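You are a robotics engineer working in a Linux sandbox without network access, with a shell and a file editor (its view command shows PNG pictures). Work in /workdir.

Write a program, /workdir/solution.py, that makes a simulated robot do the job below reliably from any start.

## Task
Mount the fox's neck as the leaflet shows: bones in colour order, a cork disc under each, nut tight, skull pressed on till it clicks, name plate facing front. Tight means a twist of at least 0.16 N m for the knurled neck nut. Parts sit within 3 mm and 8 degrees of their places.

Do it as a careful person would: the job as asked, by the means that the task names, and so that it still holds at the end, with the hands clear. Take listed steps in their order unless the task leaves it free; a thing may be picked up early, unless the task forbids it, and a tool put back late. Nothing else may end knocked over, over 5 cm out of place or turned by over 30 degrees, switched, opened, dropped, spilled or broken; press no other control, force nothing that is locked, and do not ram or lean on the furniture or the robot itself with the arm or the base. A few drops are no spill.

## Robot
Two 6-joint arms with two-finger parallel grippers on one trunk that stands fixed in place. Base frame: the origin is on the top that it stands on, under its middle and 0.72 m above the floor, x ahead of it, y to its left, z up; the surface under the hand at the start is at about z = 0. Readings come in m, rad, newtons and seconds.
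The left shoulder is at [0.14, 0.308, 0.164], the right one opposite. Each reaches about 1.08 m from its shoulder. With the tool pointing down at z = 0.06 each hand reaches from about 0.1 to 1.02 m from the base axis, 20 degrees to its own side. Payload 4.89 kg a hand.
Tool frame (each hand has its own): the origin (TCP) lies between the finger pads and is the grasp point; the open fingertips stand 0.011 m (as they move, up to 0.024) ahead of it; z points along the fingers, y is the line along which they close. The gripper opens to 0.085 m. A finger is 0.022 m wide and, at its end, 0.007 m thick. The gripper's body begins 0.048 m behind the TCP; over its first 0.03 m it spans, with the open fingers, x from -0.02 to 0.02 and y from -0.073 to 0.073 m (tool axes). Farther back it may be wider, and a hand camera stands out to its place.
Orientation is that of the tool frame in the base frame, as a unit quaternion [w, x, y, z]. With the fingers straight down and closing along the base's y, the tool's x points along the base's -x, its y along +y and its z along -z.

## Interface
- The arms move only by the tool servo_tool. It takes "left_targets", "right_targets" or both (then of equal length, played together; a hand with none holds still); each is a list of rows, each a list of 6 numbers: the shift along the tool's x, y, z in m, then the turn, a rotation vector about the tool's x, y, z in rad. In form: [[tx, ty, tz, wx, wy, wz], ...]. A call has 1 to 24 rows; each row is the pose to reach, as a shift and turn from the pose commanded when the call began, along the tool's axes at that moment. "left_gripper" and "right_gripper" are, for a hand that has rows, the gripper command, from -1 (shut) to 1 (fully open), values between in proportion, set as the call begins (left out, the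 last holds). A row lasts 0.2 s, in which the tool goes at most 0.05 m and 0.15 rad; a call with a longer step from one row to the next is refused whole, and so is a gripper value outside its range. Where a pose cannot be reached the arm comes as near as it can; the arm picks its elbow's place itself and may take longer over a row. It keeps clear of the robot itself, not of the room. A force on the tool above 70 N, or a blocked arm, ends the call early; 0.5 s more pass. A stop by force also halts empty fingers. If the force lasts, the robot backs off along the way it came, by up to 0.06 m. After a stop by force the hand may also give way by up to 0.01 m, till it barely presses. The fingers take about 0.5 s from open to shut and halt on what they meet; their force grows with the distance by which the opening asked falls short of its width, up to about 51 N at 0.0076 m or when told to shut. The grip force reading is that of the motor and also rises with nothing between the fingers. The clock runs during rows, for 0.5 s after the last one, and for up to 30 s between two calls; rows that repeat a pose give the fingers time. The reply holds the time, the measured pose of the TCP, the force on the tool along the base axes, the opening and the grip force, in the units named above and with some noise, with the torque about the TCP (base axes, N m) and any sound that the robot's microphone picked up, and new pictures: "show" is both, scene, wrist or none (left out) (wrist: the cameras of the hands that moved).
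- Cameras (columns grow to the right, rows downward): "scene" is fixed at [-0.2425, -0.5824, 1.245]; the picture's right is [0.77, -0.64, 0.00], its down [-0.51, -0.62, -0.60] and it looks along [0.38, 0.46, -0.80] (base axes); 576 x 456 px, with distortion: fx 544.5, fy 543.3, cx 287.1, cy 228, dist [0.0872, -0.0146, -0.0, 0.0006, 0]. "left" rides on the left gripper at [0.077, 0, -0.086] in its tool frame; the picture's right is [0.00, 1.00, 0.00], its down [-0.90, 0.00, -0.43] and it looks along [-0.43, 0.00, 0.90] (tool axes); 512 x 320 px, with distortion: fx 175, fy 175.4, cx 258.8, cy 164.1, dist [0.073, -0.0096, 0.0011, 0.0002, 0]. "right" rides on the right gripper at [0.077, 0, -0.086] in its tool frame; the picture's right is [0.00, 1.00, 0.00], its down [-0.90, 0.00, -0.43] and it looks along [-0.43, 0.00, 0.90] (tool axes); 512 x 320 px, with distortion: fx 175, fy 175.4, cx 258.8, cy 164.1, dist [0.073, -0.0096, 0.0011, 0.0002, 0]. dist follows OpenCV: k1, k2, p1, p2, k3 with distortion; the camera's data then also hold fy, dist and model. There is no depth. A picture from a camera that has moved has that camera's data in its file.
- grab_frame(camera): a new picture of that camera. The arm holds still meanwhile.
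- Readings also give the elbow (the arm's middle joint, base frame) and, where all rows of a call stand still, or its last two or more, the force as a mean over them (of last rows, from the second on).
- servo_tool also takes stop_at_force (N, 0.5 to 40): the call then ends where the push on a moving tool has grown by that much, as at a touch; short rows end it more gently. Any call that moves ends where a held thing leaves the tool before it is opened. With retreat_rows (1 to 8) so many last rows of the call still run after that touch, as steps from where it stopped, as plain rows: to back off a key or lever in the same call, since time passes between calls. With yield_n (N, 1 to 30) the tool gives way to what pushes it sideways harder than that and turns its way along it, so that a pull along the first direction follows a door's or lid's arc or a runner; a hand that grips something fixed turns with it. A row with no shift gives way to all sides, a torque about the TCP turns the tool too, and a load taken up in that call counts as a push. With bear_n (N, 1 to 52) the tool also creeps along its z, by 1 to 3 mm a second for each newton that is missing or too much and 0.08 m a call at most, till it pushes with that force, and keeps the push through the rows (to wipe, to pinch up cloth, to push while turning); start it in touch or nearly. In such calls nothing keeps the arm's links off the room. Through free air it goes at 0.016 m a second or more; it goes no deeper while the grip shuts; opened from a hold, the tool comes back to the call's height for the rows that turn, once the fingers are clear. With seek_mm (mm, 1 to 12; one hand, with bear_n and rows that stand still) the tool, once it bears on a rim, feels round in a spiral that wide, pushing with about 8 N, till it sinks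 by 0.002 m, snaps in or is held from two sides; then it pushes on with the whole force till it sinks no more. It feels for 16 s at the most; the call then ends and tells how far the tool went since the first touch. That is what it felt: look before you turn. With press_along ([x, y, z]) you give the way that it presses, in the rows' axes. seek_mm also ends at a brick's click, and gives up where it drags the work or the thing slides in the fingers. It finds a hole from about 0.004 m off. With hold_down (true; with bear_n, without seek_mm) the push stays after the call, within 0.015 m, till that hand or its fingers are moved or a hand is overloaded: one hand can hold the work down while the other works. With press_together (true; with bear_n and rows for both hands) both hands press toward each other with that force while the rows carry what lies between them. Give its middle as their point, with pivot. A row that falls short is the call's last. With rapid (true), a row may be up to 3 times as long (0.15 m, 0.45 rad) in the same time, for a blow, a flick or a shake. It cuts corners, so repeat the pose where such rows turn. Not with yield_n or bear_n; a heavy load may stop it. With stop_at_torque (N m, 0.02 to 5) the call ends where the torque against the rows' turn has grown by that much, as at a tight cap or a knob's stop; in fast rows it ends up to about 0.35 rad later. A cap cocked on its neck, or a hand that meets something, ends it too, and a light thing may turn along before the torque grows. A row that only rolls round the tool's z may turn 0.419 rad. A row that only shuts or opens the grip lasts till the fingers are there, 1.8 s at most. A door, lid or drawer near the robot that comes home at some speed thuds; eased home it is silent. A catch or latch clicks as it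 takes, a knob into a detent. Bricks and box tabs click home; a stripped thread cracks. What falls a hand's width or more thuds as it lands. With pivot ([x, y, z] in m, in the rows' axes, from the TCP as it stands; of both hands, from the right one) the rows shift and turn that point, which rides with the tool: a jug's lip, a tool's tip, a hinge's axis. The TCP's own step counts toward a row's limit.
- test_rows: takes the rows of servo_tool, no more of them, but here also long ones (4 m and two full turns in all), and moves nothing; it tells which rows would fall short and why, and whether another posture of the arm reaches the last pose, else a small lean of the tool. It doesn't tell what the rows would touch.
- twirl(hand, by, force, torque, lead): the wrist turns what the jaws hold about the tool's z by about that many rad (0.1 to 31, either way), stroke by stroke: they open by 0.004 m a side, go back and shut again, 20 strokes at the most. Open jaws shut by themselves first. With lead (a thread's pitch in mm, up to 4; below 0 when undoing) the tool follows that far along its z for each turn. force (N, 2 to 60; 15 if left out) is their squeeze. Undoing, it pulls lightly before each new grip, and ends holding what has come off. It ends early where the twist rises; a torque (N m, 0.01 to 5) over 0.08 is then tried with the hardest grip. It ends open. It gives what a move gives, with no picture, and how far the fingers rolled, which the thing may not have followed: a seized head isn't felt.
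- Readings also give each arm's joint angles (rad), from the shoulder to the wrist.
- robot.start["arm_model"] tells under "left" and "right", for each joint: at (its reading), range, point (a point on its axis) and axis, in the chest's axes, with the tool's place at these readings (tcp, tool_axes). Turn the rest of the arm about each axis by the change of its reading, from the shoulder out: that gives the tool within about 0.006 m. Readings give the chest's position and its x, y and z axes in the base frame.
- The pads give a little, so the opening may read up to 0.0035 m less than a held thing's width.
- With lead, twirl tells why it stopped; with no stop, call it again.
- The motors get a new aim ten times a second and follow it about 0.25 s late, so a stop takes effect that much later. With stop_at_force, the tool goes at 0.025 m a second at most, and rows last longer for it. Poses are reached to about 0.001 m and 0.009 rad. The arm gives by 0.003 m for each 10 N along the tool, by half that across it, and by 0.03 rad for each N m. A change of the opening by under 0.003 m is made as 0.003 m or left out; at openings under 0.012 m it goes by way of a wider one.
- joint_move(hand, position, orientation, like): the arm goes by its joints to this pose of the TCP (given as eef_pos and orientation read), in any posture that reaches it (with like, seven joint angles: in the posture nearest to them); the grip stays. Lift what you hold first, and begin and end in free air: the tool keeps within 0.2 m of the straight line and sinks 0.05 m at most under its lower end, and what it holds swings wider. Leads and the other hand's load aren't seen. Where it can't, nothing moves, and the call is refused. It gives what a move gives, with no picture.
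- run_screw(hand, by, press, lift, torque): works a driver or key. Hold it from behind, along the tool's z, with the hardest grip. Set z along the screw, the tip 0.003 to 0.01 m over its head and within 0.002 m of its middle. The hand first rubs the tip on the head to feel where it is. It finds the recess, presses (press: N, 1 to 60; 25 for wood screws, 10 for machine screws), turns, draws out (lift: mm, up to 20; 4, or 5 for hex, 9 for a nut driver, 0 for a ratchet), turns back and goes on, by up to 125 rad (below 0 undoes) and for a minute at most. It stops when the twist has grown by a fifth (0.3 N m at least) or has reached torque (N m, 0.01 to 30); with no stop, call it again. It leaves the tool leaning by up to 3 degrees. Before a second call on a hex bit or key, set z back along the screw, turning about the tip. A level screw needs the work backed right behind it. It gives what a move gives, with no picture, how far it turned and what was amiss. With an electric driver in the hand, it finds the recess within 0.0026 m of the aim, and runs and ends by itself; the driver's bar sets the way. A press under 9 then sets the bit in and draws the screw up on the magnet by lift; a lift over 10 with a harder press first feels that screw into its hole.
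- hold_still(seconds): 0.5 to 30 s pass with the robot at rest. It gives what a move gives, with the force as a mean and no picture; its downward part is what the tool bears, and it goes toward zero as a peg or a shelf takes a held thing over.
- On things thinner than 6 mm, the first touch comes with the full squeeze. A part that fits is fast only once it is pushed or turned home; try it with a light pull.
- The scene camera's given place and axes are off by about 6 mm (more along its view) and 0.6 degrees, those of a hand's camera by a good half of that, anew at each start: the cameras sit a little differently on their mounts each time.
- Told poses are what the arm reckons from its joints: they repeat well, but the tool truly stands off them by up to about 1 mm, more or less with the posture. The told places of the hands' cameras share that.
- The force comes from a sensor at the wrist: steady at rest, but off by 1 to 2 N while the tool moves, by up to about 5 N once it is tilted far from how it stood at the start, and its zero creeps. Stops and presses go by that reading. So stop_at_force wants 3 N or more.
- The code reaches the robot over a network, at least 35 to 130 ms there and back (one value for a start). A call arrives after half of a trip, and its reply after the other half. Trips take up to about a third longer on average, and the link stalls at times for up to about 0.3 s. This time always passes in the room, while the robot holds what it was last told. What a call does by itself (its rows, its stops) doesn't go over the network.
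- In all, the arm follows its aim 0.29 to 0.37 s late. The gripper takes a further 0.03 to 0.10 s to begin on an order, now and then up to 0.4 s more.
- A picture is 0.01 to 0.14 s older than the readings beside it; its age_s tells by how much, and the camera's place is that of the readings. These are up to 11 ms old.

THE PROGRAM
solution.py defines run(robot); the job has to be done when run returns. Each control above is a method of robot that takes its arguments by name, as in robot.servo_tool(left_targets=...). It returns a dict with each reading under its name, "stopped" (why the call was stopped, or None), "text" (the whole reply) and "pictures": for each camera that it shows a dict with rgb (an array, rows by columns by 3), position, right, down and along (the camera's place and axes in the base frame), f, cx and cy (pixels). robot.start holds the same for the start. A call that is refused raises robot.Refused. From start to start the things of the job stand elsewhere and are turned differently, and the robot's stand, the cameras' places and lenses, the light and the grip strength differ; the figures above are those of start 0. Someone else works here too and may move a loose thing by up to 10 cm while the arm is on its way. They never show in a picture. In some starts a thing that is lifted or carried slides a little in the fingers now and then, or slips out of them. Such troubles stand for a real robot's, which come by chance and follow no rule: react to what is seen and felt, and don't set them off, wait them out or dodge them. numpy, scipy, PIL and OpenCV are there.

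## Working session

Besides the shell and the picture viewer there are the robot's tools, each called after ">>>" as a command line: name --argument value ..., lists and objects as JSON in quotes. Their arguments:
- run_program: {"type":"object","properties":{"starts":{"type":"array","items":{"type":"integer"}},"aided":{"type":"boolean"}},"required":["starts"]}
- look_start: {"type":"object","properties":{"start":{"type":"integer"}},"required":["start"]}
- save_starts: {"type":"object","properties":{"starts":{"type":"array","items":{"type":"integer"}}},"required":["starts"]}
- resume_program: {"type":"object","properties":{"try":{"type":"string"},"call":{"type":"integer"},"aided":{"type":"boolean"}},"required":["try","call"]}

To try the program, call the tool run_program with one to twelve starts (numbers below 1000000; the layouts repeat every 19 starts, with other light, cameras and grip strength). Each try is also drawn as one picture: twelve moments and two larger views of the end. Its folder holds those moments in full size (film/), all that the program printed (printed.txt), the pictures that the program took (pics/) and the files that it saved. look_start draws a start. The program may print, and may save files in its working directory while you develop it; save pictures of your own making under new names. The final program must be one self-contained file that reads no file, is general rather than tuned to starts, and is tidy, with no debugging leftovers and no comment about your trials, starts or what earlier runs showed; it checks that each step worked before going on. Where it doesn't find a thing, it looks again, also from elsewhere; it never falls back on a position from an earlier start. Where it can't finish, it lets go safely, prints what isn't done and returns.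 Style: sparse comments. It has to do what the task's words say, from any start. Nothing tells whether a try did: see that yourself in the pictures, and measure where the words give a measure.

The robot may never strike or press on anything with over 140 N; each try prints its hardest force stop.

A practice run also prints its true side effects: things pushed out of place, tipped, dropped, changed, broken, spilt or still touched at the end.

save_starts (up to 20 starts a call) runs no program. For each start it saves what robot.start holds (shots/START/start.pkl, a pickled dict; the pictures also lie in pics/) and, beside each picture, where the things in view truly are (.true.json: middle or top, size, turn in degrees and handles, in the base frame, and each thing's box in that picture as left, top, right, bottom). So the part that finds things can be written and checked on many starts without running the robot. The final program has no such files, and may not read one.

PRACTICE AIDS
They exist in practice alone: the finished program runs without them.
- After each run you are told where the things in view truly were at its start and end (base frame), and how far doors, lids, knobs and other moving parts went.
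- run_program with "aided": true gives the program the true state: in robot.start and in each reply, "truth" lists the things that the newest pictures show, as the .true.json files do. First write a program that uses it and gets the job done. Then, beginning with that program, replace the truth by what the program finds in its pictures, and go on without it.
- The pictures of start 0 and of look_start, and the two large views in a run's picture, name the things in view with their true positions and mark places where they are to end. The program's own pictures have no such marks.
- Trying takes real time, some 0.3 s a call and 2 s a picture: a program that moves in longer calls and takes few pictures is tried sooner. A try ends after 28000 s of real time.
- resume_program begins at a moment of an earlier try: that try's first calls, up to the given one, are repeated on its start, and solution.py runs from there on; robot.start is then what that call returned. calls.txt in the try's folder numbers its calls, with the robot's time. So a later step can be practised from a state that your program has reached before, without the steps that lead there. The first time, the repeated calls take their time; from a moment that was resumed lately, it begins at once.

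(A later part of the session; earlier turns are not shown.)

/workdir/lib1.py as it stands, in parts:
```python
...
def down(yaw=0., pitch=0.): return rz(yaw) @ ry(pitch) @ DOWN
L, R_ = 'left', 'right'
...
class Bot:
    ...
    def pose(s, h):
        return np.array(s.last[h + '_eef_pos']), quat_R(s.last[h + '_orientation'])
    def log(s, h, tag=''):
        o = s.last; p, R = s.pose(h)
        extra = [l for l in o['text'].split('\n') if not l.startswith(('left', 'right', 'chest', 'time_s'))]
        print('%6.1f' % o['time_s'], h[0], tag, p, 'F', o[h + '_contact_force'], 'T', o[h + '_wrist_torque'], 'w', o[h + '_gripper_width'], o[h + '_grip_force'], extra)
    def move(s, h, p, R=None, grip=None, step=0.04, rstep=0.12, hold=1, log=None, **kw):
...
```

View /workdir/v/a.png

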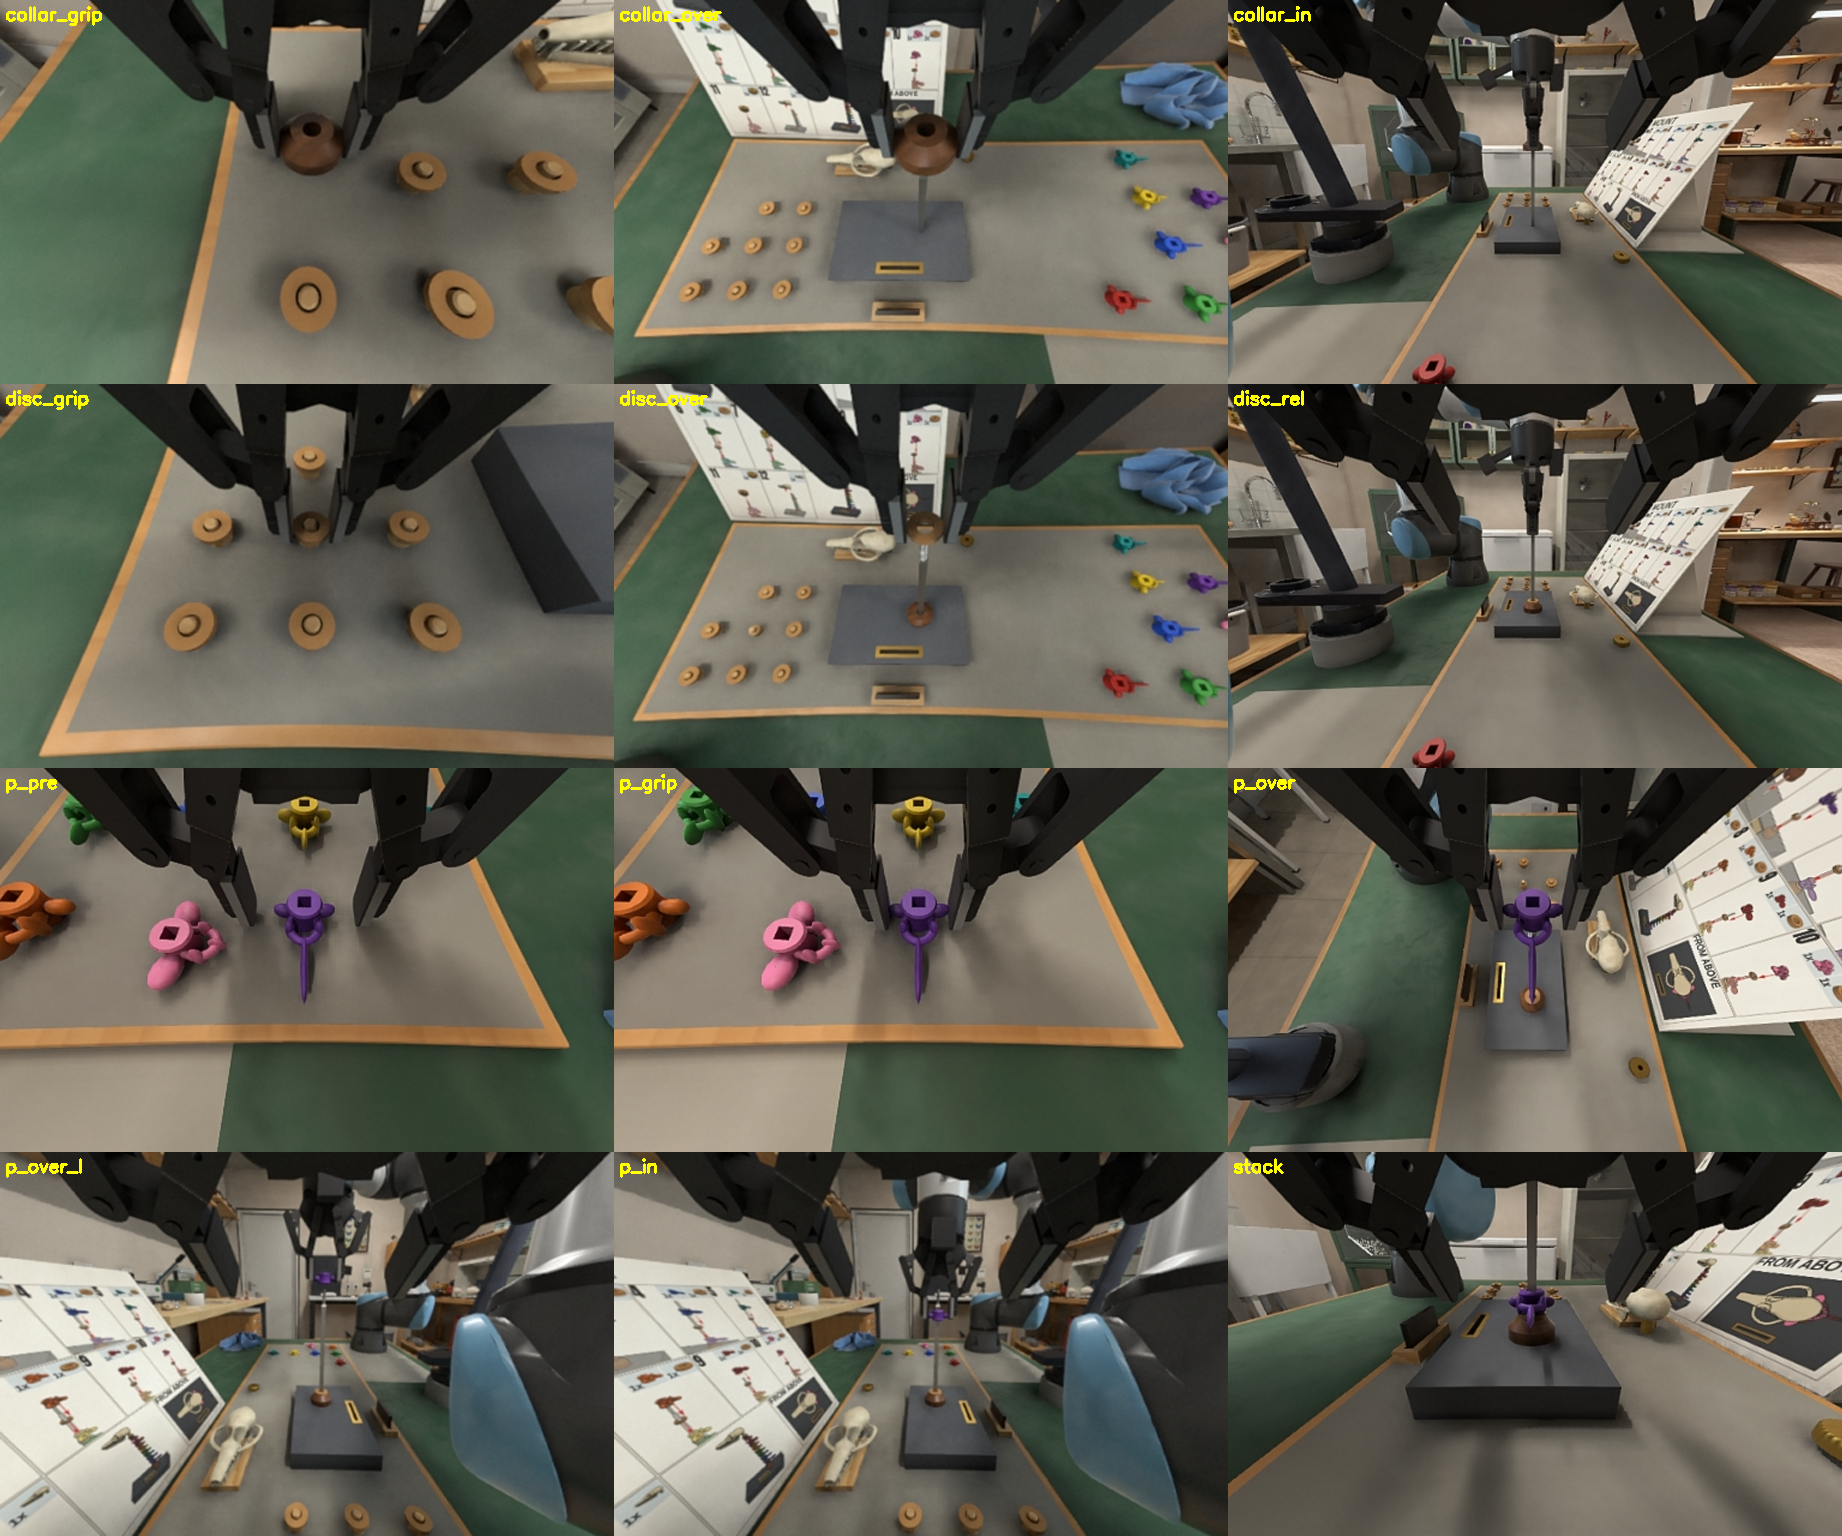

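```bash
cd /workdir; cat > body.py <<'EOF'
def run(robot):
    b = Bot(robot); R = R_
    def test(h, p, Q, tag):
        p0, R0 = b.pose(h)
        up = np.array([p[0], p[1], 0.3])
        w = Rot.from_matrix(R0.T @ Q).as_rotvec()
        rows = [list(np.r_[R0.T @ (x - p0), w]) for x in (up, np.array(p) + [0, 0, 0.08], np.array(p))]
        o = robot.test_rows(**{h + '_targets': rows})
        print(h, tag, p, '|', o['text'].replace('\n', ' / ')[:420])
    for p in [(0.28, 0.335, 0.035), (0.22, 0.395, 0.035), (0.22, 0.335, 0.035), (0.22, 0.275, 0.035)]:
        for yaw in (0, 1.57, -1.57):
            test(L, p, down(yaw), 'yaw %.1f' % yaw)
        for yaw in (0, -0.8, -1.57):
            test(L, p, down(yaw, 0.87), 'tilt yaw %.1f' % yaw)
    for p in [(0.215, -0.375, 0.034), (0.215, -0.29, 0.034)]:
        for yaw in (0, 1.57, -1.57):
            test(R, p, down(yaw), 'yaw %.1f' % yaw)
        for yaw in (0, 1.57, -1.57):
            test(R, p, down(yaw, 0.87), 'tilt yaw %.1f' % yaw)
    print({k: v for k, v in robot.test_rows(left_targets=[[0] * 6]).items()})
    # repeatability of small steps
    b.move(R, [0.35, -0.1, 0.25], down(), log='a')
    for k in range(3):
        b.last = robot.servo_tool(right_targets=[[0] * 6]); b.log(R, 'zero ' + str(b.last['right_orientation']))
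    for k in range(8):
        b.last = robot.servo_tool(right_targets=[[0, 0.0003, 0, 0, 0, 0]]); b.log(R, 'step.3 ' + str(b.last['right_orientation']))
    for k in range(8):
        b.last = robot.servo_tool(right_targets=[[0, 0.002 * (-1) ** k, 0, 0, 0, 0]]); b.log(R, 'step2 ' + str(b.last['right_orientation']))
    for k in range(8):
        b.last = robot.servo_tool(right_targets=[[0, 0, 0.01 * (-1) ** k, 0, 0, 0]]); b.log(R, 'stepz10 ' + str(b.last['right_orientation']))
    for k in range(10):
        b.last = robot.servo_tool(right_targets=[[0, 0, 0.004, 0, 0, 0]]); b.log(R, 'stepz4 ' + str(b.last['right_orientation']))
    for k in range(6):
        b.last = robot.servo_tool(right_targets=[[0, 0, 0.04 * (-1) ** k, 0, 0, 0]]); b.log(R, 'stepz40 ' + str(b.last['right_orientation']))
        b.last = robot.hold_still(seconds=1); b.log(R, 'still ' + str(b.last['right_orientation']))
EOF
cat lib1.py body.py > solution.py
```

```text
(no output)
```

>>> run_program --starts '[0]'

```text
start 0: the program ran to its end; ended at 50 s after 87 calls; force stops 0; side effects: none; picture: runs/005_start0/film.png
truly, at the start (base frame, m): slate plinth middle [0.29, 0.11, 0.126], turned -90.0 degrees; wooden collar middle [0.363, 0.394, 0.018], turned -58.0 degrees; cork disc middle [0.22, 0.275, 0.02], turned -90.0 degrees; purple neck bone middle [0.367, -0.401, 0.018], turned -90.0 degrees; cork disc middle [0.22, 0.335, 0.02], turned -90.0 degrees; blue neck bone middle [0.291, -0.308, 0.018], turned -90.0 degrees; teal neck bone middle [0.443, -0.305, 0.018], turned -90.0 degrees; cork disc middle [0.28, 0.275, 0.02], turned -90.0 degrees; green neck bone middle [0.215, -0.303, 0.018], turned -90.0 degrees; cork disc middle [0.28, 0.335, 0.02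], turned -90.0 degrees; yellow neck bone middle [0.367, -0.302, 0.018], turned -90.0 degrees; cork disc middle [0.28, 0.395, 0.02], turned -90.0 degrees; orange neck bone middle [0.215, -0.389, 0.018], turned -90.0 degrees; cork disc middle [0.34, 0.275, 0.02], turned -90.0 degrees; red neck bone middle [0.215, -0.206, 0.018], turned -90.0 degrees; cork disc middle [0.34, 0.335, 0.02], turned -90.0 degrees
truly, at the end (base frame, m): slate plinth middle [0.29, 0.11, 0.126], turned -90.0 degrees; wooden collar middle [0.363, 0.394, 0.018], turned -58.0 degrees; cork disc middle [0.22, 0.275, 0.02], turned -90.0 degrees; purple neck bone middle [0.367, -0.401, 0.018], turned -90.0 degrees; cork disc middle [0.22, 0.335, 0.02], turned -90.0 degrees; blue neck bone middle [0.291, -0.308, 0.018], turned -90.0 degrees; teal neck bone middle [0.443, -0.305, 0.018], turned -90.0 degrees; cork disc middle [0.28, 0.275, 0.02], turned -90.0 degrees; green neck bone middle [0.215, -0.303, 0.018], turned -90.0 degrees; cork disc middle [0.28, 0.335, 0.02], turned -90.0 degrees; yellow neck bone middle [0.367, -0.302, 0.018], turned -90.0 degrees; cork disc middle [0.28, 0.395, 0.02], turned -90.0 degrees; orange neck bone middle [0.215, -0.389, 0.018], turned -90.0 degrees; cork disc middle [0.34, 0.275, 0.02], turned -90.0 degrees; red neck bone middle [0.215, -0.206, 0.018], turned -90.0 degrees; cork disc middle [0.34, 0.335, 0.02], turned -90.0 degrees
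0.0] [ 0.3502 -0.0974  0.2427] F [0.5, 0.2, 0.7] T [-0.01, 0.08, 0.0] w 0.0853 0.1 []
  29.4 r stepz4 [0.001, 0.0, 1.0, 0.0] [ 0.35   -0.0975  0.2383] F [1.5, -0.8, 0.5] T [0.11, 0.21, 0.02] w 0.0853 0.1 []
  30.2 r stepz4 [0.0, 0.0, 1.0, 0.0] [ 0.3503 -0.0974  0.2341] F [0.7, -0.2, -0.3] T [0.03, 0.12, 0.02] w 0.0853 0.1 []
  31.1 r stepz4 [0.001, 0.0, 1.0, 0.0] [ 0.3501 -0.0975  0.2303] F [0.7, -0.2, 0.8] T [0.02, 0.1, 0.02] w 0.0853 0.0 []
  31.9 r stepz4 [0.001, 0.0, 1.0, 0.0] [ 0.3501 -0.0976  0.2267] F [1.1, -0.9, 1.0] T [0.13, 0.16, 0.02] w 0.0853 0.0 []
  32.8 r stepz4 [0.0, 0.0, 1.0, 0.0] [ 0.35   -0.0977  0.2224] F [0.6, -0.1, 0.1] T [0.02, 0.09, 0.04] w 0.0853 0.0 []
  33.6 r stepz4 [0.001, 0.0, 1.0, 0.0] [ 0.3502 -0.0977  0.2183] F [1.4, 0.1, 0.3] T [-0.01, 0.21, 0.02] w 0.0853 0.0 []
  34.5 r stepz4 [0.001, 0.0, 1.0, 0.0] [ 0.3501 -0.0977  0.2142] F [0.7, 0.0, 0.3] T [0.01, 0.11, 0.02] w 0.0853 0.1 []
  35.4 r stepz4 [0.0, 0.0, 1.0, 0.0] [ 0.3501 -0.0976  0.2106] F [1.1, 0.6, 1.2] T [-0.09, 0.16, 0.03] w 0.0853 0.0 []
  36.2 r stepz40 [0.0, 0.0, 1.0, 0.0] [ 0.3499 -0.0979  0.1699] F [0.7, -0.2, -0.3] T [0.04, 0.11, 0.02] w 0.0853 0.0 []
  37.8 r still [0.001, 0.0, 1.0, 0.0] [ 0.3499 -0.0977  0.17  ] F [0.7, -0.3, 0.2] T [0.06, 0.11, 0.03] w 0.0853 0.0 []
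  38.6 r stepz40 [0.001, 0.0, 1.0, 0.001] [ 0.3501 -0.0978  0.2103] F [0.6, -1.1, -0.2] T [0.17, 0.09, 0.0] w 0.0853 0.1 []
  40.1 r still [0.001, 0.0, 1.0, 0.0] [ 0.3502 -0.0977  0.2099] F [0.6, -1.3, -0.2] T [0.18, 0.09, 0.0] w 0.0853 0.1 []
  41.0 r stepz40 [0.0, 0.0, 1.0, 0.0] [ 0.3498 -0.098   0.1706] F [0.7, 0.0, 0.2] T [0.01, 0.12, 0.03] w 0.0853 0.0 []
  42.5 r still [0.001, 0.0, 1.0, 0.0] [ 0.3498 -0.0979  0.1708] F [0.9, -0.1, 0.8] T [0.02, 0.16, 0.02] w 0.0853 0.1 []
  43.4 r stepz40 [0.001, 0.0, 1.0, 0.001] [ 0.3499 -0.0979  0.2111] F [0.8, -0.8, 0.1] T [0.11, 0.13, 0.02] w 0.0853 0.0 []
  44.9 r still [0.001, 0.0, 1.0, 0.0] [ 0.35   -0.0979  0.2106] F [1.0, -0.9, -0.1] T [0.14, 0.16, 0.02] w 0.0853 0.0 []
  45.8 r stepz40 [0.0, 0.0, 1.0, 0.0] [ 0.3497 -0.098   0.17  ] F [0.7, 0.4, 0.0] T [-0.04, 0.11, 0.03] w 0.0853 0.1 []
  47.3 r still [0.001, 0.0, 1.0, 0.0] [ 0.3498 -0.0978  0.1705] F [1.3, -0.1, 0.2] T [0.02, 0.19, 0.04] w 0.0853 0.0 []
  48.2 r stepz40 [0.001, 0.0, 1.0, 0.001] [ 0.35   -0.098   0.2101] F [1.2, -0.2, 0.3] T [0.05, 0.19, 0.0] w 0.0853 0.2 []
  49.7 r still [0.001, 0.0, 1.0, 0.0] [ 0.35   -0.098   0.2102] F [1.3, -0.3, 0.2] T [0.05, 0.21, -0.01] w 0.0853 0.1 []
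```

```bash
cd /workdir; cat runs/005_start0/printed.txt | sed 's/ T \[.*//' | cut -c1-480
```

```text
left yaw 0.0 (0.28, 0.335, 0.035) | left hand would fall short: row 3 (row 3: the arm would meet the robot's body; short by 0.009 m and 0.0 rad; no clear posture reaches the last pose from here; it does with the tool turned by [-0.192, 0.192, 0.0] rad about the base axes)
left yaw 1.6 (0.28, 0.335, 0.035) | left hand would fall short: row 3 (row 3: the arm would meet the robot's body; short by 0.009 m and 0.0 rad; no clear posture reaches the last pose from here; it does with the tool turned by [0.0, -0.262, 0.0] rad about the base axes)
left yaw -1.6 (0.28, 0.335, 0.035) | left hand would fall short: row 3 (row 3: the arm would meet the robot's body; short by 0.009 m and 0.0 rad; no clear posture reaches the last pose from here; it does with the tool turned by [0.0, 0.262, 0.0] rad about the base axes)
left tilt yaw 0.0 (0.28, 0.335, 0.035) | every row is in reach
left tilt yaw -0.8 (0.28, 0.335, 0.035) | every row is in reach
left tilt yaw -1.6 (0.28, 0.335, 0.035) | every row is in reach
left yaw 0.0 (0.22, 0.395, 0.035) | left hand would fall short: row 1, 2, 3 (row 1: the arm would meet the robot's body; short by 0.038 m and 0.0 rad; no clear posture reaches the last pose from here; it does with the tool turned by [-0.367, 0.367, 0.0] rad about the base axes)
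left yaw 1.6 (0.22, 0.395, 0.035) | left hand would fall short: row 1, 2, 3 (row 1: the arm would meet the robot's body; short by 0.038 m and 0.227 rad; no clear posture reaches the last pose from here; it does with the tool turned by [-0.367, 0.367, 0.0] rad about the base axes)
left yaw -1.6 (0.22, 0.395, 0.035) | left hand would fall short: row 1, 2, 3 (row 1: the arm would meet the robot's body; short by 0.038 m and 0.227 rad; no clear posture reaches the last pose from here; it does with the tool turned by [0.0, 0.524, 0.0] rad about the base axes)
left tilt yaw 0.0 (0.22, 0.395, 0.035) | every row is in reach
left tilt yaw -0.8 (0.22, 0.395, 0.035) | every row is in reach
left tilt yaw -1.6 (0.22, 0.395, 0.035) | every row is in reach
left yaw 0.0 (0.22, 0.335, 0.035) | left hand would fall short: row 2, 3 (row 2: the arm would meet the robot's body; short by 0.039 m and 0.0 rad; no clear posture reaches the last pose from here; it does with the tool turned by [0.0, 0.524, 0.0] rad about the base axes)
left yaw 1.6 (0.22, 0.335, 0.035) | left hand would fall short: row 2, 3 (row 2: the arm would meet the robot's body; short by 0.108 m and 0.0 rad; no clear posture reaches the last pose from here; it does with the tool turned by [0.0, 0.262, 0.0] rad about the base axes)
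left yaw -1.6 (0.22, 0.335, 0.035) | left hand would fall short: row 2, 3 (row 2: the arm would meet the robot's body; short by 0.108 m and 0.0 rad; no clear posture reaches the last pose from here; it does with the tool turned by [0.0, 0.262, 0.0] rad about the base axes)
left tilt yaw 0.0 (0.22, 0.335, 0.035) | every row is in reach
left tilt yaw -0.8 (0.22, 0.335, 0.035) | every row is in reach
left tilt yaw -1.6 (0.22, 0.335, 0.035) | every row is in reach
left yaw 0.0 (0.22, 0.275, 0.035) | left hand would fall short: row 3 (row 3: the arm would meet the robot's body; short by 0.076 m and 0.0 rad; no clear posture reaches the last pose from here; it does with the tool turned by [0.0, 0.262, 0.0] rad about the base axes)
left yaw 1.6 (0.22, 0.275, 0.035) | left hand would fall short: row 3 (row 3: the arm would meet the robot's body; short by 0.026 m and 0.0 rad; no clear posture reaches the last pose from here; it does with the tool turned by [0.0, -0.262, 0.0] rad about the base axes)
left yaw -1.6 (0.22, 0.275, 0.035) | left hand would fall short: row 3 (row 3: the arm would meet the robot's body; short by 0.026 m and 0.0 rad; no clear posture reaches the last pose from here; it does with the tool turned by [0.0, 0.262, 0.0] rad about the base axes)
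left tilt yaw 0.0 (0.22, 0.275, 0.035) | every row is in reach
left tilt yaw -0.8 (0.22, 0.275, 0.035) | every row is in reach
left tilt yaw -1.6 (0.22, 0.275, 0.035) | every row is in reach
right yaw 0.0 (0.215, -0.375, 0.034) | right hand would fall short: row 2, 3 (row 2: the arm would meet the robot's body; short by 0.179 m and 0.0 rad; no clear posture reaches the last pose from here; it does with the tool turned by [-0.367, 0.367, 0.0] rad about the base axes)
right yaw 1.6 (0.215, -0.375, 0.034) | right hand would fall short: row 2, 3 (row 2: the arm would meet the robot's body; short by 0.179 m and 0.0 rad; no clear posture reaches the last pose from here; it does with the tool turned by [-0.367, 0.367, 0.0] rad about the base axes)
right yaw -1.6 (0.215, -0.375, 0.034) | right hand would fall short: row 2, 3 (row 2: the arm would meet the robot's body; short by 0.179 m and 0.0 rad; no clear posture reaches the last pose from here; it does with the tool turned by [0.0, 0.524, 0.0] rad about the base axes)
right tilt yaw 0.0 (0.215, -0.375, 0.034) | every row is in reach
right tilt yaw 1.6 (0.215, -0.375, 0.034) | every row is in reach
right tilt yaw -1.6 (0.215, -0.375, 0.034) | right hand would fall short: row 2, 3 (row 2: the arm would meet the robot's body; short by 0.177 m and 0.0 rad; no clear posture reaches the last pose from here; it does with the tool turned by [0.0, 0.332, 0.401] rad about the base axes)
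right yaw 0.0 (0.215, -0.29, 0.034) | right hand would fall short: row 2, 3 (row 2: the arm would meet the robot's body; short by 0.023 m and 0.0 rad; no clear posture reaches the last pose from here; it does with the tool turned by [-0.262, 0.0, 0.0] rad about the base axes)
right yaw 1.6 (0.215, -0.29, 0.034) | right hand would fall short: row 2, 3 (row 2: the arm would meet the robot's body; short by 0.054 m and 0.0 rad; no clear posture reaches the last pose from here; it does with the tool turned by [-0.192, -0.192, 0.0] rad about the base axes)
right yaw -1.6 (0.215, -0.29, 0.034) | right hand would fall short: row 2, 3 (row 2: the arm would meet the robot's body; short by 0.054 m and 0.0 rad; no clear posture reaches the last pose from here; it does with the tool turned by [0.0, 0.262, 0.0] rad about the base axes)
right tilt yaw 0.0 (0.215, -0.29, 0.034) | every row is in reach
right tilt yaw 1.6 (0.215, -0.29, 0.034) | every row is in reach
right tilt yaw -1.6 (0.215, -0.29, 0.034) | right hand would fall short: row 1, 2, 3 (row 1: the arm would meet the robot's body; short by 0.006 m and 0.017 rad; no clear posture reaches the last pose from here)
{'stopped': None, 'text': 'every row is in reach', 'every row is in reach': '', 'pictures': {}}
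   3.8 r a err [ 0.   0.3 -0.1] [ 2. -2.  0.] [ 0.35   -0.0997  0.2499] F [0.9, 0.0, 0.4]
   4.6 r zero [0.001, 0.0, 1.0, 0.0] [ 0.3502 -0.0996  0.2499] F [1.1, -0.2, 0.2]
   5.5 r zero [0.001, 0.0, 1.0, 0.0] [ 0.3502 -0.0996  0.25  ] F [0.8, -0.4, 0.3]
   6.3 r zero [0.001, 0.0, 1.0, 0.0] [ 0.3502 -0.0996  0.25  ] F [1.0, -0.3, 0.2]
   7.2 r step.3 [0.001, 0.0, 1.0, 0.0] [ 0.3502 -0.0996  0.25  ] F [1.0, -0.1, 0.1]
   8.0 r step.3 [0.001, 0.0, 1.0, 0.0] [ 0.3502 -0.0996  0.25  ] F [1.1, -0.2, 0.2]
   9.0 r step.3 [0.001, 0.0, 1.0, 0.0] [ 0.3502 -0.0996  0.25  ] F [0.8, -0.3, 0.4]
   9.8 r step.3 [0.001, 0.0, 1.0, 0.0] [ 0.3502 -0.0996  0.25  ] F [0.9, -0.3, 0.2]
  10.7 r step.3 [0.001, 0.0, 1.0, 0.0] [ 0.3493 -0.099   0.2499] F [0.7, -0.7, 0.4]
  11.5 r step.3 [0.001, 0.0, 1.0, 0.0] [ 0.35   -0.0982  0.2498] F [0.7, -0.5, 0.1]
  12.4 r step.3 [0.001, 0.0, 1.0, 0.0] [ 0.35   -0.0982  0.2498] F [0.8, -0.7, 0.0]
  13.2 r step.3 [0.001, 0.0, 1.0, 0.0] [ 0.35   -0.0982  0.2498] F [0.8, -0.7, 0.0]
  14.1 r step2 [0.001, 0.0, 1.0, 0.0] [ 0.35   -0.0957  0.2509] F [0.6, -0.5, 0.2]
  14.9 r step2 [0.001, 0.0, 1.0, 0.0] [ 0.35   -0.0973  0.2506] F [1.3, -0.2, -0.1]
  15.8 r step2 [0.001, 0.0, 1.0, 0.0] [ 0.3498 -0.0957  0.2507] F [1.1, -0.5, -0.2]
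  16.6 r step2 [0.001, 0.0, 1.0, 0.0] [ 0.35   -0.0976  0.2507] F [0.6, 0.3, -0.5]
  17.5 r step2 [0.001, 0.0, 1.0, 0.0] [ 0.3499 -0.096   0.2508] F [0.8, 0.2, -0.3]
  18.4 r step2 [0.001, 0.0, 1.0, 0.0] [ 0.3502 -0.0975  0.2504] F [1.3, -0.2, 0.0]
  19.2 r step2 [0.001, 0.0, 1.0, 0.0] [ 0.3496 -0.096   0.2506] F [0.4, -0.4, 0.0]
  20.1 r step2 [0.001, 0.0, 1.0, 0.0] [ 0.35   -0.0975  0.2504] F [-0.1, 0.3, 0.8]
  20.9 r stepz10 [0.0, 0.0, 1.0, 0.0] [ 0.3503 -0.0975  0.2406] F [1.1, -0.2, 0.5]
  21.8 r stepz10 [0.001, 0.0, 1.0, 0.0] [ 0.35   -0.0975  0.2506] F [0.9, -0.2, -0.7]
  22.6 r stepz10 [0.0, 0.0, 1.0, 0.0] [ 0.3502 -0.0975  0.2406] F [0.7, 0.0, 0.2]
  23.4 r stepz10 [0.001, 0.0, 1.0, 0.0] [ 0.35   -0.0975  0.2506] F [1.0, -0.5, -0.2]
  24.3 r stepz10 [0.0, 0.0, 1.0, 0.0] [ 0.3501 -0.0976  0.2407] F [0.7, -1.3, 0.1]
  25.1 r stepz10 [0.001, 0.0, 1.0, 0.0] [ 0.35   -0.0976  0.2505] F [0.6, 0.3, -0.6]
  26.0 r stepz10 [0.0, 0.0, 1.0, 0.0] [ 0.3501 -0.0974  0.2406] F [1.1, -0.4, -0.1]
  26.9 r stepz10 [0.001, 0.0, 1.0, 0.0] [ 0.3503 -0.0977  0.2506] F [0.6, 0.2, -0.8]
  27.7 r stepz4 [0.0, 0.0, 1.0, 0.0] [ 0.3502 -0.0976  0.2461] F [1.3, 0.3, 0.7]
  28.6 r stepz4 [0.001, 0.0, 1.0, 0.0] [ 0.3502 -0.0974  0.2427] F [0.5, 0.2, 0.7]
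  29.4 r stepz4 [0.001, 0.0, 1.0, 0.0] [ 0.35   -0.0975  0.2383] F [1.5, -0.8, 0.5]
  30.2 r stepz4 [0.0, 0.0, 1.0, 0.0] [ 0.3503 -0.0974  0.2341] F [0.7, -0.2, -0.3]
  31.1 r stepz4 [0.001, 0.0, 1.0, 0.0] [ 0.3501 -0.0975  0.2303] F [0.7, -0.2, 0.8]
  31.9 r stepz4 [0.001, 0.0, 1.0, 0.0] [ 0.3501 -0.0976  0.2267] F [1.1, -0.9, 1.0]
  32.8 r stepz4 [0.0, 0.0, 1.0, 0.0] [ 0.35   -0.0977  0.2224] F [0.6, -0.1, 0.1]
  33.6 r stepz4 [0.001, 0.0, 1.0, 0.0] [ 0.3502 -0.0977  0.2183] F [1.4, 0.1, 0.3]
  34.5 r stepz4 [0.001, 0.0, 1.0, 0.0] [ 0.3501 -0.0977  0.2142] F [0.7, 0.0, 0.3]
  35.4 r stepz4 [0.0, 0.0, 1.0, 0.0] [ 0.3501 -0.0976  0.2106] F [1.1, 0.6, 1.2]
  36.2 r stepz40 [0.0, 0.0, 1.0, 0.0] [ 0.3499 -0.0979  0.1699] F [0.7, -0.2, -0.3]
  37.8 r still [0.001, 0.0, 1.0, 0.0] [ 0.3499 -0.0977  0.17  ] F [0.7, -0.3, 0.2]
  38.6 r stepz40 [0.001, 0.0, 1.0, 0.001] [ 0.3501 -0.0978  0.2103] F [0.6, -1.1, -0.2]
  40.1 r still [0.001, 0.0, 1.0, 0.0] [ 0.3502 -0.0977  0.2099] F [0.6, -1.3, -0.2]
  41.0 r stepz40 [0.0, 0.0, 1.0, 0.0] [ 0.3498 -0.098   0.1706] F [0.7, 0.0, 0.2]
  42.5 r still [0.001, 0.0, 1.0, 0.0] [ 0.3498 -0.0979  0.1708] F [0.9, -0.1, 0.8]
  43.4 r stepz40 [0.001, 0.0, 1.0, 0.001] [ 0.3499 -0.0979  0.2111] F [0.8, -0.8, 0.1]
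  44.9 r still [0.001, 0.0, 1.0, 0.0] [ 0.35   -0.0979  0.2106] F [1.0, -0.9, -0.1]
  45.8 r stepz40 [0.0, 0.0, 1.0, 0.0] [ 0.3497 -0.098   0.17  ] F [0.7, 0.4, 0.0]
  47.3 r still [0.001, 0.0, 1.0, 0.0] [ 0.3498 -0.0978  0.1705] F [1.3, -0.1, 0.2]
  48.2 r stepz40 [0.001, 0.0, 1.0, 0.001] [ 0.35   -0.098   0.2101] F [1.2, -0.2, 0.3]
  49.7 r still [0.001, 0.0, 1.0, 0.0] [ 0.35   -0.098   0.2102] F [1.3, -0.3, 0.2]
```

```bash
cd /workdir; cat > lib2.py <<'EOF'
import numpy as np, cv2, pickle
from scipy.spatial.transform import Rotation as Rot

def quat_R(q):
    return Rot.from_quat([q[1], q[2], q[3], q[0]]).as_matrix()
DOWN = np.diag([-1., 1., -1.])
def rz(a): return Rot.from_rotvec([0, 0, a]).as_matrix()
def ry(a): return Rot.from_rotvec([0, a, 0]).as_matrix()
def rx(a): return Rot.from_rotvec([a, 0, 0]).as_matrix()
def down(yaw=0., pitch=0.): return rz(yaw) @ ry(pitch) @ DOWN
np.set_printoptions(precision=4, suppress=True, linewidth=150)
def tip(w): return 0.011 + np.sqrt(0.0575 ** 2 - (w / 2 - 0.0056) ** 2) - 0.044
def G(w): return float(np.clip(w / 0.085 * 2 - 1, -1, 1))
class Arm:
    def __init__(s, robot, h):
        s.r = robot; s.h = h; s.last = robot.start
        s.cp, s.cR = s.pose(); s.yaw = 0.; s.tilt = 0.; s.g = np.zeros(3)
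    def pose(s):
        return np.array(s.last[s.h + '_eef_pos']), quat_R(s.last[s.h + '_orientation'])
    def at(s):
        p, R = s.pose(); return p + R @ s.g
    def log(s, tag=''):
        o = s.last; h = s.h; p, R = s.pose()
        extra = [l[:150] for l in o['text'].split('\n') if not l.startswith(('left', 'right', 'chest', 'time_s'))]
        print('%6.1f' % o['time_s'], h[0], tag, s.at(), 'e', np.round((p - s.cp) * 1000, 1), np.round(Rot.from_matrix(R @ s.cR.T).as_rotvec() * 1000), 'F', o[h + '_contact_force'], 'T', o[h + '_wrist_torque'], 'w', o[h + '_gripper_width'], o[h + '_grip_force'], extra)
    def rows(s, poses):
        return [list(np.r_[s.cR.T @ (p - s.cp), Rot.from_matrix(s.cR.T @ R).as_rotvec()]) for p, R in poses]
    def go(s, p, yaw=None, tilt=None, grip=None, step=0.035, rstep=0.12, hold=1, log=None, test=False, **kw):
        a = np.r_[s.cp + s.cR @ s.g, s.yaw, s.tilt]
        b = np.r_[p, s.yaw if yaw is None else yaw, s.tilt if tilt is None else tilt]
        n = max(1, int(np.ceil(max(np.linalg.norm((b - a)[:3]) / step, np.linalg.norm((b - a)[3:]) / rstep))))
        st = [a + (b - a) * min(1, (i + 1) / n) for i in range(n + hold)]
        while st:
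            part, st = st[:24], st[24:]
            poses = [(x[:3] - down(x[3], x[4]) @ s.g, down(x[3], x[4])) for x in part]
            arg = {s.h + '_targets': s.rows(poses)}
            if test:
                t = s.r.test_rows(**arg)['text']
                if 'every row' not in t: print('TEST', p, yaw, tilt, t[:200]); return False
            if grip is not None: arg[s.h + '_gripper'] = G(grip)
            s.last = s.r.servo_tool(**arg, **kw)
            s.cp, s.cR = poses[-1]; s.yaw, s.tilt = part[-1][3:]
            if s.last['stopped']:
                s.log('STOP %s' % log); s.sync(); return False
        if log: s.log(log)
        return True
    def sync(s): s.cp, s.cR = s.pose()
    def grip(s, w, n=3):
        s.last = s.r.servo_tool(**{s.h + '_targets': [[0] * 6] * n, s.h + '_gripper': G(w)})
        s.log('grip %.4f' % w)
    def snap(s, name):
        o = s.r.grab_frame(camera=s.h)
        pic = o['pictures'][s.h]
        pickle.dump(dict(pic=pic, last={k: v for k, v in s.last.items() if k != 'pictures'}, truth=o.get('truth')), open(name + '.pkl', 'wb'))
        s.truth = o.get('truth')
        return pic
    def where(s, name):
        for t in s.truth or []:
            if name in t['name'] and (name != 'disc' or t['centre'][2] > 0.0205): print('   truth', t['name'], t['centre'], t['yaw'], t['tilt'], t['foot_top_z'])
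EOF
cat > body.py <<'EOF'
def run(robot):
    L, R = Arm(robot, 'left'), Arm(robot, 'right')
    T = 0.87
    def rod(z): return np.array([0.30, 0.08, z])
    R.go([0.40, -0.25, 0.33]); R.go([0.30, -0.2, 0.15], -1.57, T, log='park', test=True)
    def thread(A, yaw, z_end, name, what, op):
        A.go(rod(0.07) + 0.09 * np.array([np.cos(yaw), np.sin(yaw), 0]), yaw, log='near', test=True)
        A.go(rod(0.265) + 0.03 * np.array([np.cos(yaw), np.sin(yaw), 0]), log='up', test=True); A.snap(name + '_up')
        A.go(rod(0.262), log='over'); A.snap(name + '_over'); A.where(what)
        for z in (0.24, 0.21, 0.18, 0.15, 0.12, 0.09):
            if not A.go(rod(z), log='down', stop_at_force=6, step=0.005, hold=2): break
            if z in (0.24, 0.15): A.snap(name + '_%d' % (z * 1000)); A.where(what)
        A.go(rod(z_end), log='seat', stop_at_force=4, step=0.004); A.snap(name + '_seat'); A.where(what); A.where('plinth')
        A.grip(op); A.snap(name + '_rel'); A.where(what)
        A.go(A.at() + [0.05 * np.cos(yaw), 0.05 * np.sin(yaw), 0.04], log='out'); A.snap(name + '_out')
    L.g = np.array([-0.0065, 0, tip(0.038) - 0.0045])
    L.go([0.363, 0.394, 0.2], 1.0, T, test=True)
    L.go([0.363, 0.394, 0.04], grip=0.06, log='above', test=True); L.snap('c_above')
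    L.go([0.363, 0.394, 0.0165], log='at', stop_at_force=5, step=0.005)
    L.grip(0.034); L.snap('c_grip'); L.where('collar')
    L.go([0.363, 0.394, 0.07], log='lift')
    thread(L, 1.3, 0.036, 'c', 'collar', 0.05)
    L.g = np.array([-0.0065, 0, tip(0.024) - 0.0045])
    L.go([0.28, 0.3, 0.09], 0.5, test=True)
    L.go([0.22, 0.395, 0.05], 0.3, grip=0.036, log='above', test=True); L.snap('d_above')
    L.go([0.22, 0.395, 0.02], log='at', stop_at_force=5, step=0.005)
    L.grip(0.021); L.snap('d_grip')
    L.go([0.22, 0.395, 0.07], log='lift')
    thread(L, 1.3, 0.05, 'd', 'disc', 0.034)
    L.go([0.33, 0.35, 0.15], 0.8, test=True)
    R.g = np.array([-0.006, 0, tip(0.038) - 0.005])
    R.go([0.367, -0.379, 0.05], grip=0.052, log='above', test=True); R.snap('p_above')
    R.go([0.367, -0.379, 0.0178], log='at', stop_at_force=5, step=0.005)
    R.grip(0.035); R.snap('p_grip'); R.where('purple')
    R.go([0.367, -0.379, 0.07], log='lift')
    thread(R, -1.57, 0.058, 'p', 'purple', 0.05)
EOF
cat lib2.py body.py > solution.py
```

```text
(no output)
```

>>> run_program --starts '[0]' --aided true

```text
start 0: the program ran to its end; ended at 90 s after 82 calls; force stops 0; side effects: none; picture: runs/006_start0/film.png
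truly, at the start (base frame, m): slate plinth middle [0.29, 0.11, 0.126], turned -90.0 degrees; wooden collar middle [0.363, 0.394, 0.018], turned -58.0 degrees; cork disc middle [0.22, 0.275, 0.02], turned -90.0 degrees; purple neck bone middle [0.367, -0.401, 0.018], turned -90.0 degrees; cork disc middle [0.22, 0.335, 0.02], turned -90.0 degrees; blue neck bone middle [0.291, -0.308, 0.018], turned -90.0 degrees; teal neck bone middle [0.443, -0.305, 0.018], turned -90.0 degrees; cork disc middle [0.28, 0.275, 0.02], turned -90.0 degrees; green neck bone middle [0.215, -0.303, 0.018], turned -90.0 degrees; cork disc middle [0.28, 0.335, 0.02], turned -90.0 degrees; yellow neck bone middle [0.367, -0.302, 0.018], turned -90.0 degrees; cork disc middle [0.28, 0.395, 0.02], turned -90.0 degrees; orange neck bone middle [0.215, -0.389, 0.018], turned -90.0 degrees; cork disc middle [0.34, 0.275, 0.02], turned -90.0 degrees; red neck bone middle [0.215, -0.206, 0.018], turned -90.0 degrees; cork disc middle [0.34, 0.335, 0.02], turned -90.0 degrees
truly, at the end (base frame, m): slate plinth middle [0.29, 0.11, 0.126], turned -90.0 degrees; wooden collar middle [0.299, 0.08, 0.042], turned -37.0 degrees; cork disc middle [0.22, 0.275, 0.02], turned -90.0 degrees; purple neck bone middle [0.3, 0.057, 0.064], turned -91.0 degrees; cork disc middle [0.22, 0.335, 0.02], turned -90.0 degrees; blue neck bone middle [0.291, -0.308, 0.018], turned -90.0 degrees; cork disc middle [0.299, 0.08, 0.053], turned -38.0 degrees; teal neck bone middle [0.443, -0.305, 0.018], turned -90.0 degrees; cork disc middle [0.28, 0.275, 0.02], turned -90.0 degrees; cork disc middle [0.28, 0.335, 0.02], turned -90.0 degrees; yellow neck bone middle [0.367, -0.302, 0.018], turned -90.0 degrees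; cork disc middle [0.28, 0.395, 0.02], turned -90.0 degrees; cork disc middle [0.34, 0.275, 0.02], turned -90.0 degrees; red neck bone middle [0.215, -0.206, 0.018], turned -90.0 degrees; cork disc middle [0.34, 0.335, 0.02], turned -90.0 degrees; pink neck bone middle [0.306, -0.4, 0.018], turned -5.0 degrees
ruth cork disc [0.299, 0.08, 0.054] -38.0 0 [0.052, 0.056]
   truth slate plinth [0.29, 0.11, 0.126] -90.0 0 [0.009, 0.242]
  65.3 l grip 0.0340 [0.2997 0.0791 0.057 ] e [-0.1  0.   0.1] [-1. -1. -1.] F [1.5, 1.0, 0.6] T [-0.12, 0.12, -0.16] w 0.0336 0.0 []
   truth cork disc [0.299, 0.08, 0.053] -38.0 0 [0.051, 0.055]
  66.6 l out [0.3124 0.1271 0.0972] e [-0.7 -0.2  0.2] [-1. -1. -4.] F [1.0, 0.8, -0.1] T [-0.15, 0.11, -0.12] w 0.0336 0.2 []
  71.3 r above [ 0.3664 -0.3792  0.0498] e [-0.5 -0.2 -0.2] [0. 5. 2.] F [2.9, -1.3, 1.0] T [0.08, 0.38, 0.43] w 0.0521 0.0 []
  73.6 r at [ 0.3663 -0.3792  0.0176] e [-0.6 -0.2 -0.2] [ 1.  4. -0.] F [2.2, -2.0, 2.0] T [0.05, 0.31, 0.36] w 0.0521 0.0 []
  75.0 r grip 0.0350 [ 0.3663 -0.3793  0.0176] e [-0.6 -0.3 -0.2] [ 1.  4. -0.] F [2.2, -1.9, 2.4] T [0.01, 0.33, 0.38] w 0.038 18.6 []
   truth purple neck bone [0.367, -0.401, 0.018] -89.0 0 [0.009, 0.026]
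  76.3 r lift [ 0.3662 -0.3796  0.0698] e [-0.7 -0.6 -0.2] [ 1.  4. -0.] F [2.2, -2.0, 0.3] T [0.22, 0.33, 0.34] w 0.038 18.9 []
  79.4 r near [ 0.2993 -0.0097  0.0704] e [-0.7  0.3  0.4] [0. 5. 2.] F [2.4, -1.5, 1.4] T [0.06, 0.32, 0.37] w 0.038 18.7 []
  81.5 r up [0.3    0.0498 0.2654] e [ 0.1 -0.2  0.4] [ 1.  4. -0.] F [3.3, -1.7, 1.7] T [0.04, 0.42, 0.45] w 0.038 19.5 []
  82.6 r over [0.3004 0.079  0.2619] e [ 0.5 -1.  -0.1] [0. 5. 2.] F [3.1, -2.4, 0.8] T [0.18, 0.38, 0.45] w 0.038 19.1 []
   truth purple neck bone [0.301, 0.058, 0.26] -90.0 4 [0.249, 0.271]
  84.2 r STOP down [0.3006 0.0792 0.2502] e [ 0.7 -0.8 10.3] [-2.  4. -0.] F [2.8, -1.3, 0.9] T [0.11, 0.37, 0.42] w 0.038 19.3 ["stopped in row 5 (right hand): the force on the tool changed by as much as was asked; the commanded pose now lies on the row's line, as far along as t"]
  87.1 r STOP seat [0.3003 0.079  0.2126] e [ 0.1 -0.6 56.5] [-0.  6.  0.] F [2.6, -1.6, 1.6] T [0.02, 0.34, 0.39] w 0.038 19.7 ["stopped in row 12 (right hand): the force on the tool changed by as much as was asked; the commanded pose now lies on the row's line, as far along as "]
   truth purple neck bone [0.301, 0.058, 0.213] -90.0 1 [0.204, 0.222]
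   truth slate plinth [0.29, 0.11, 0.126] -90.0 0 [0.009, 0.242]
  88.6 r grip 0.0500 [0.3003 0.079  0.2125] e [0. 0. 0.] [-1. -1. -1.] F [2.5, -1.6, 1.6] T [0.04, 0.33, 0.37] w 0.05 0.0 []
   truth purple neck bone [0.3, 0.057, 0.064] -91.0 0 [0.055, 0.072]
  89.9 r out [0.2996 0.0295 0.2525] e [-0.9  0.5 -0.1] [ 0. -6. -1.] F [2.6, -2.2, 1.7] T [0.1, 0.36, 0.39] w 0.05 0.0 []
```

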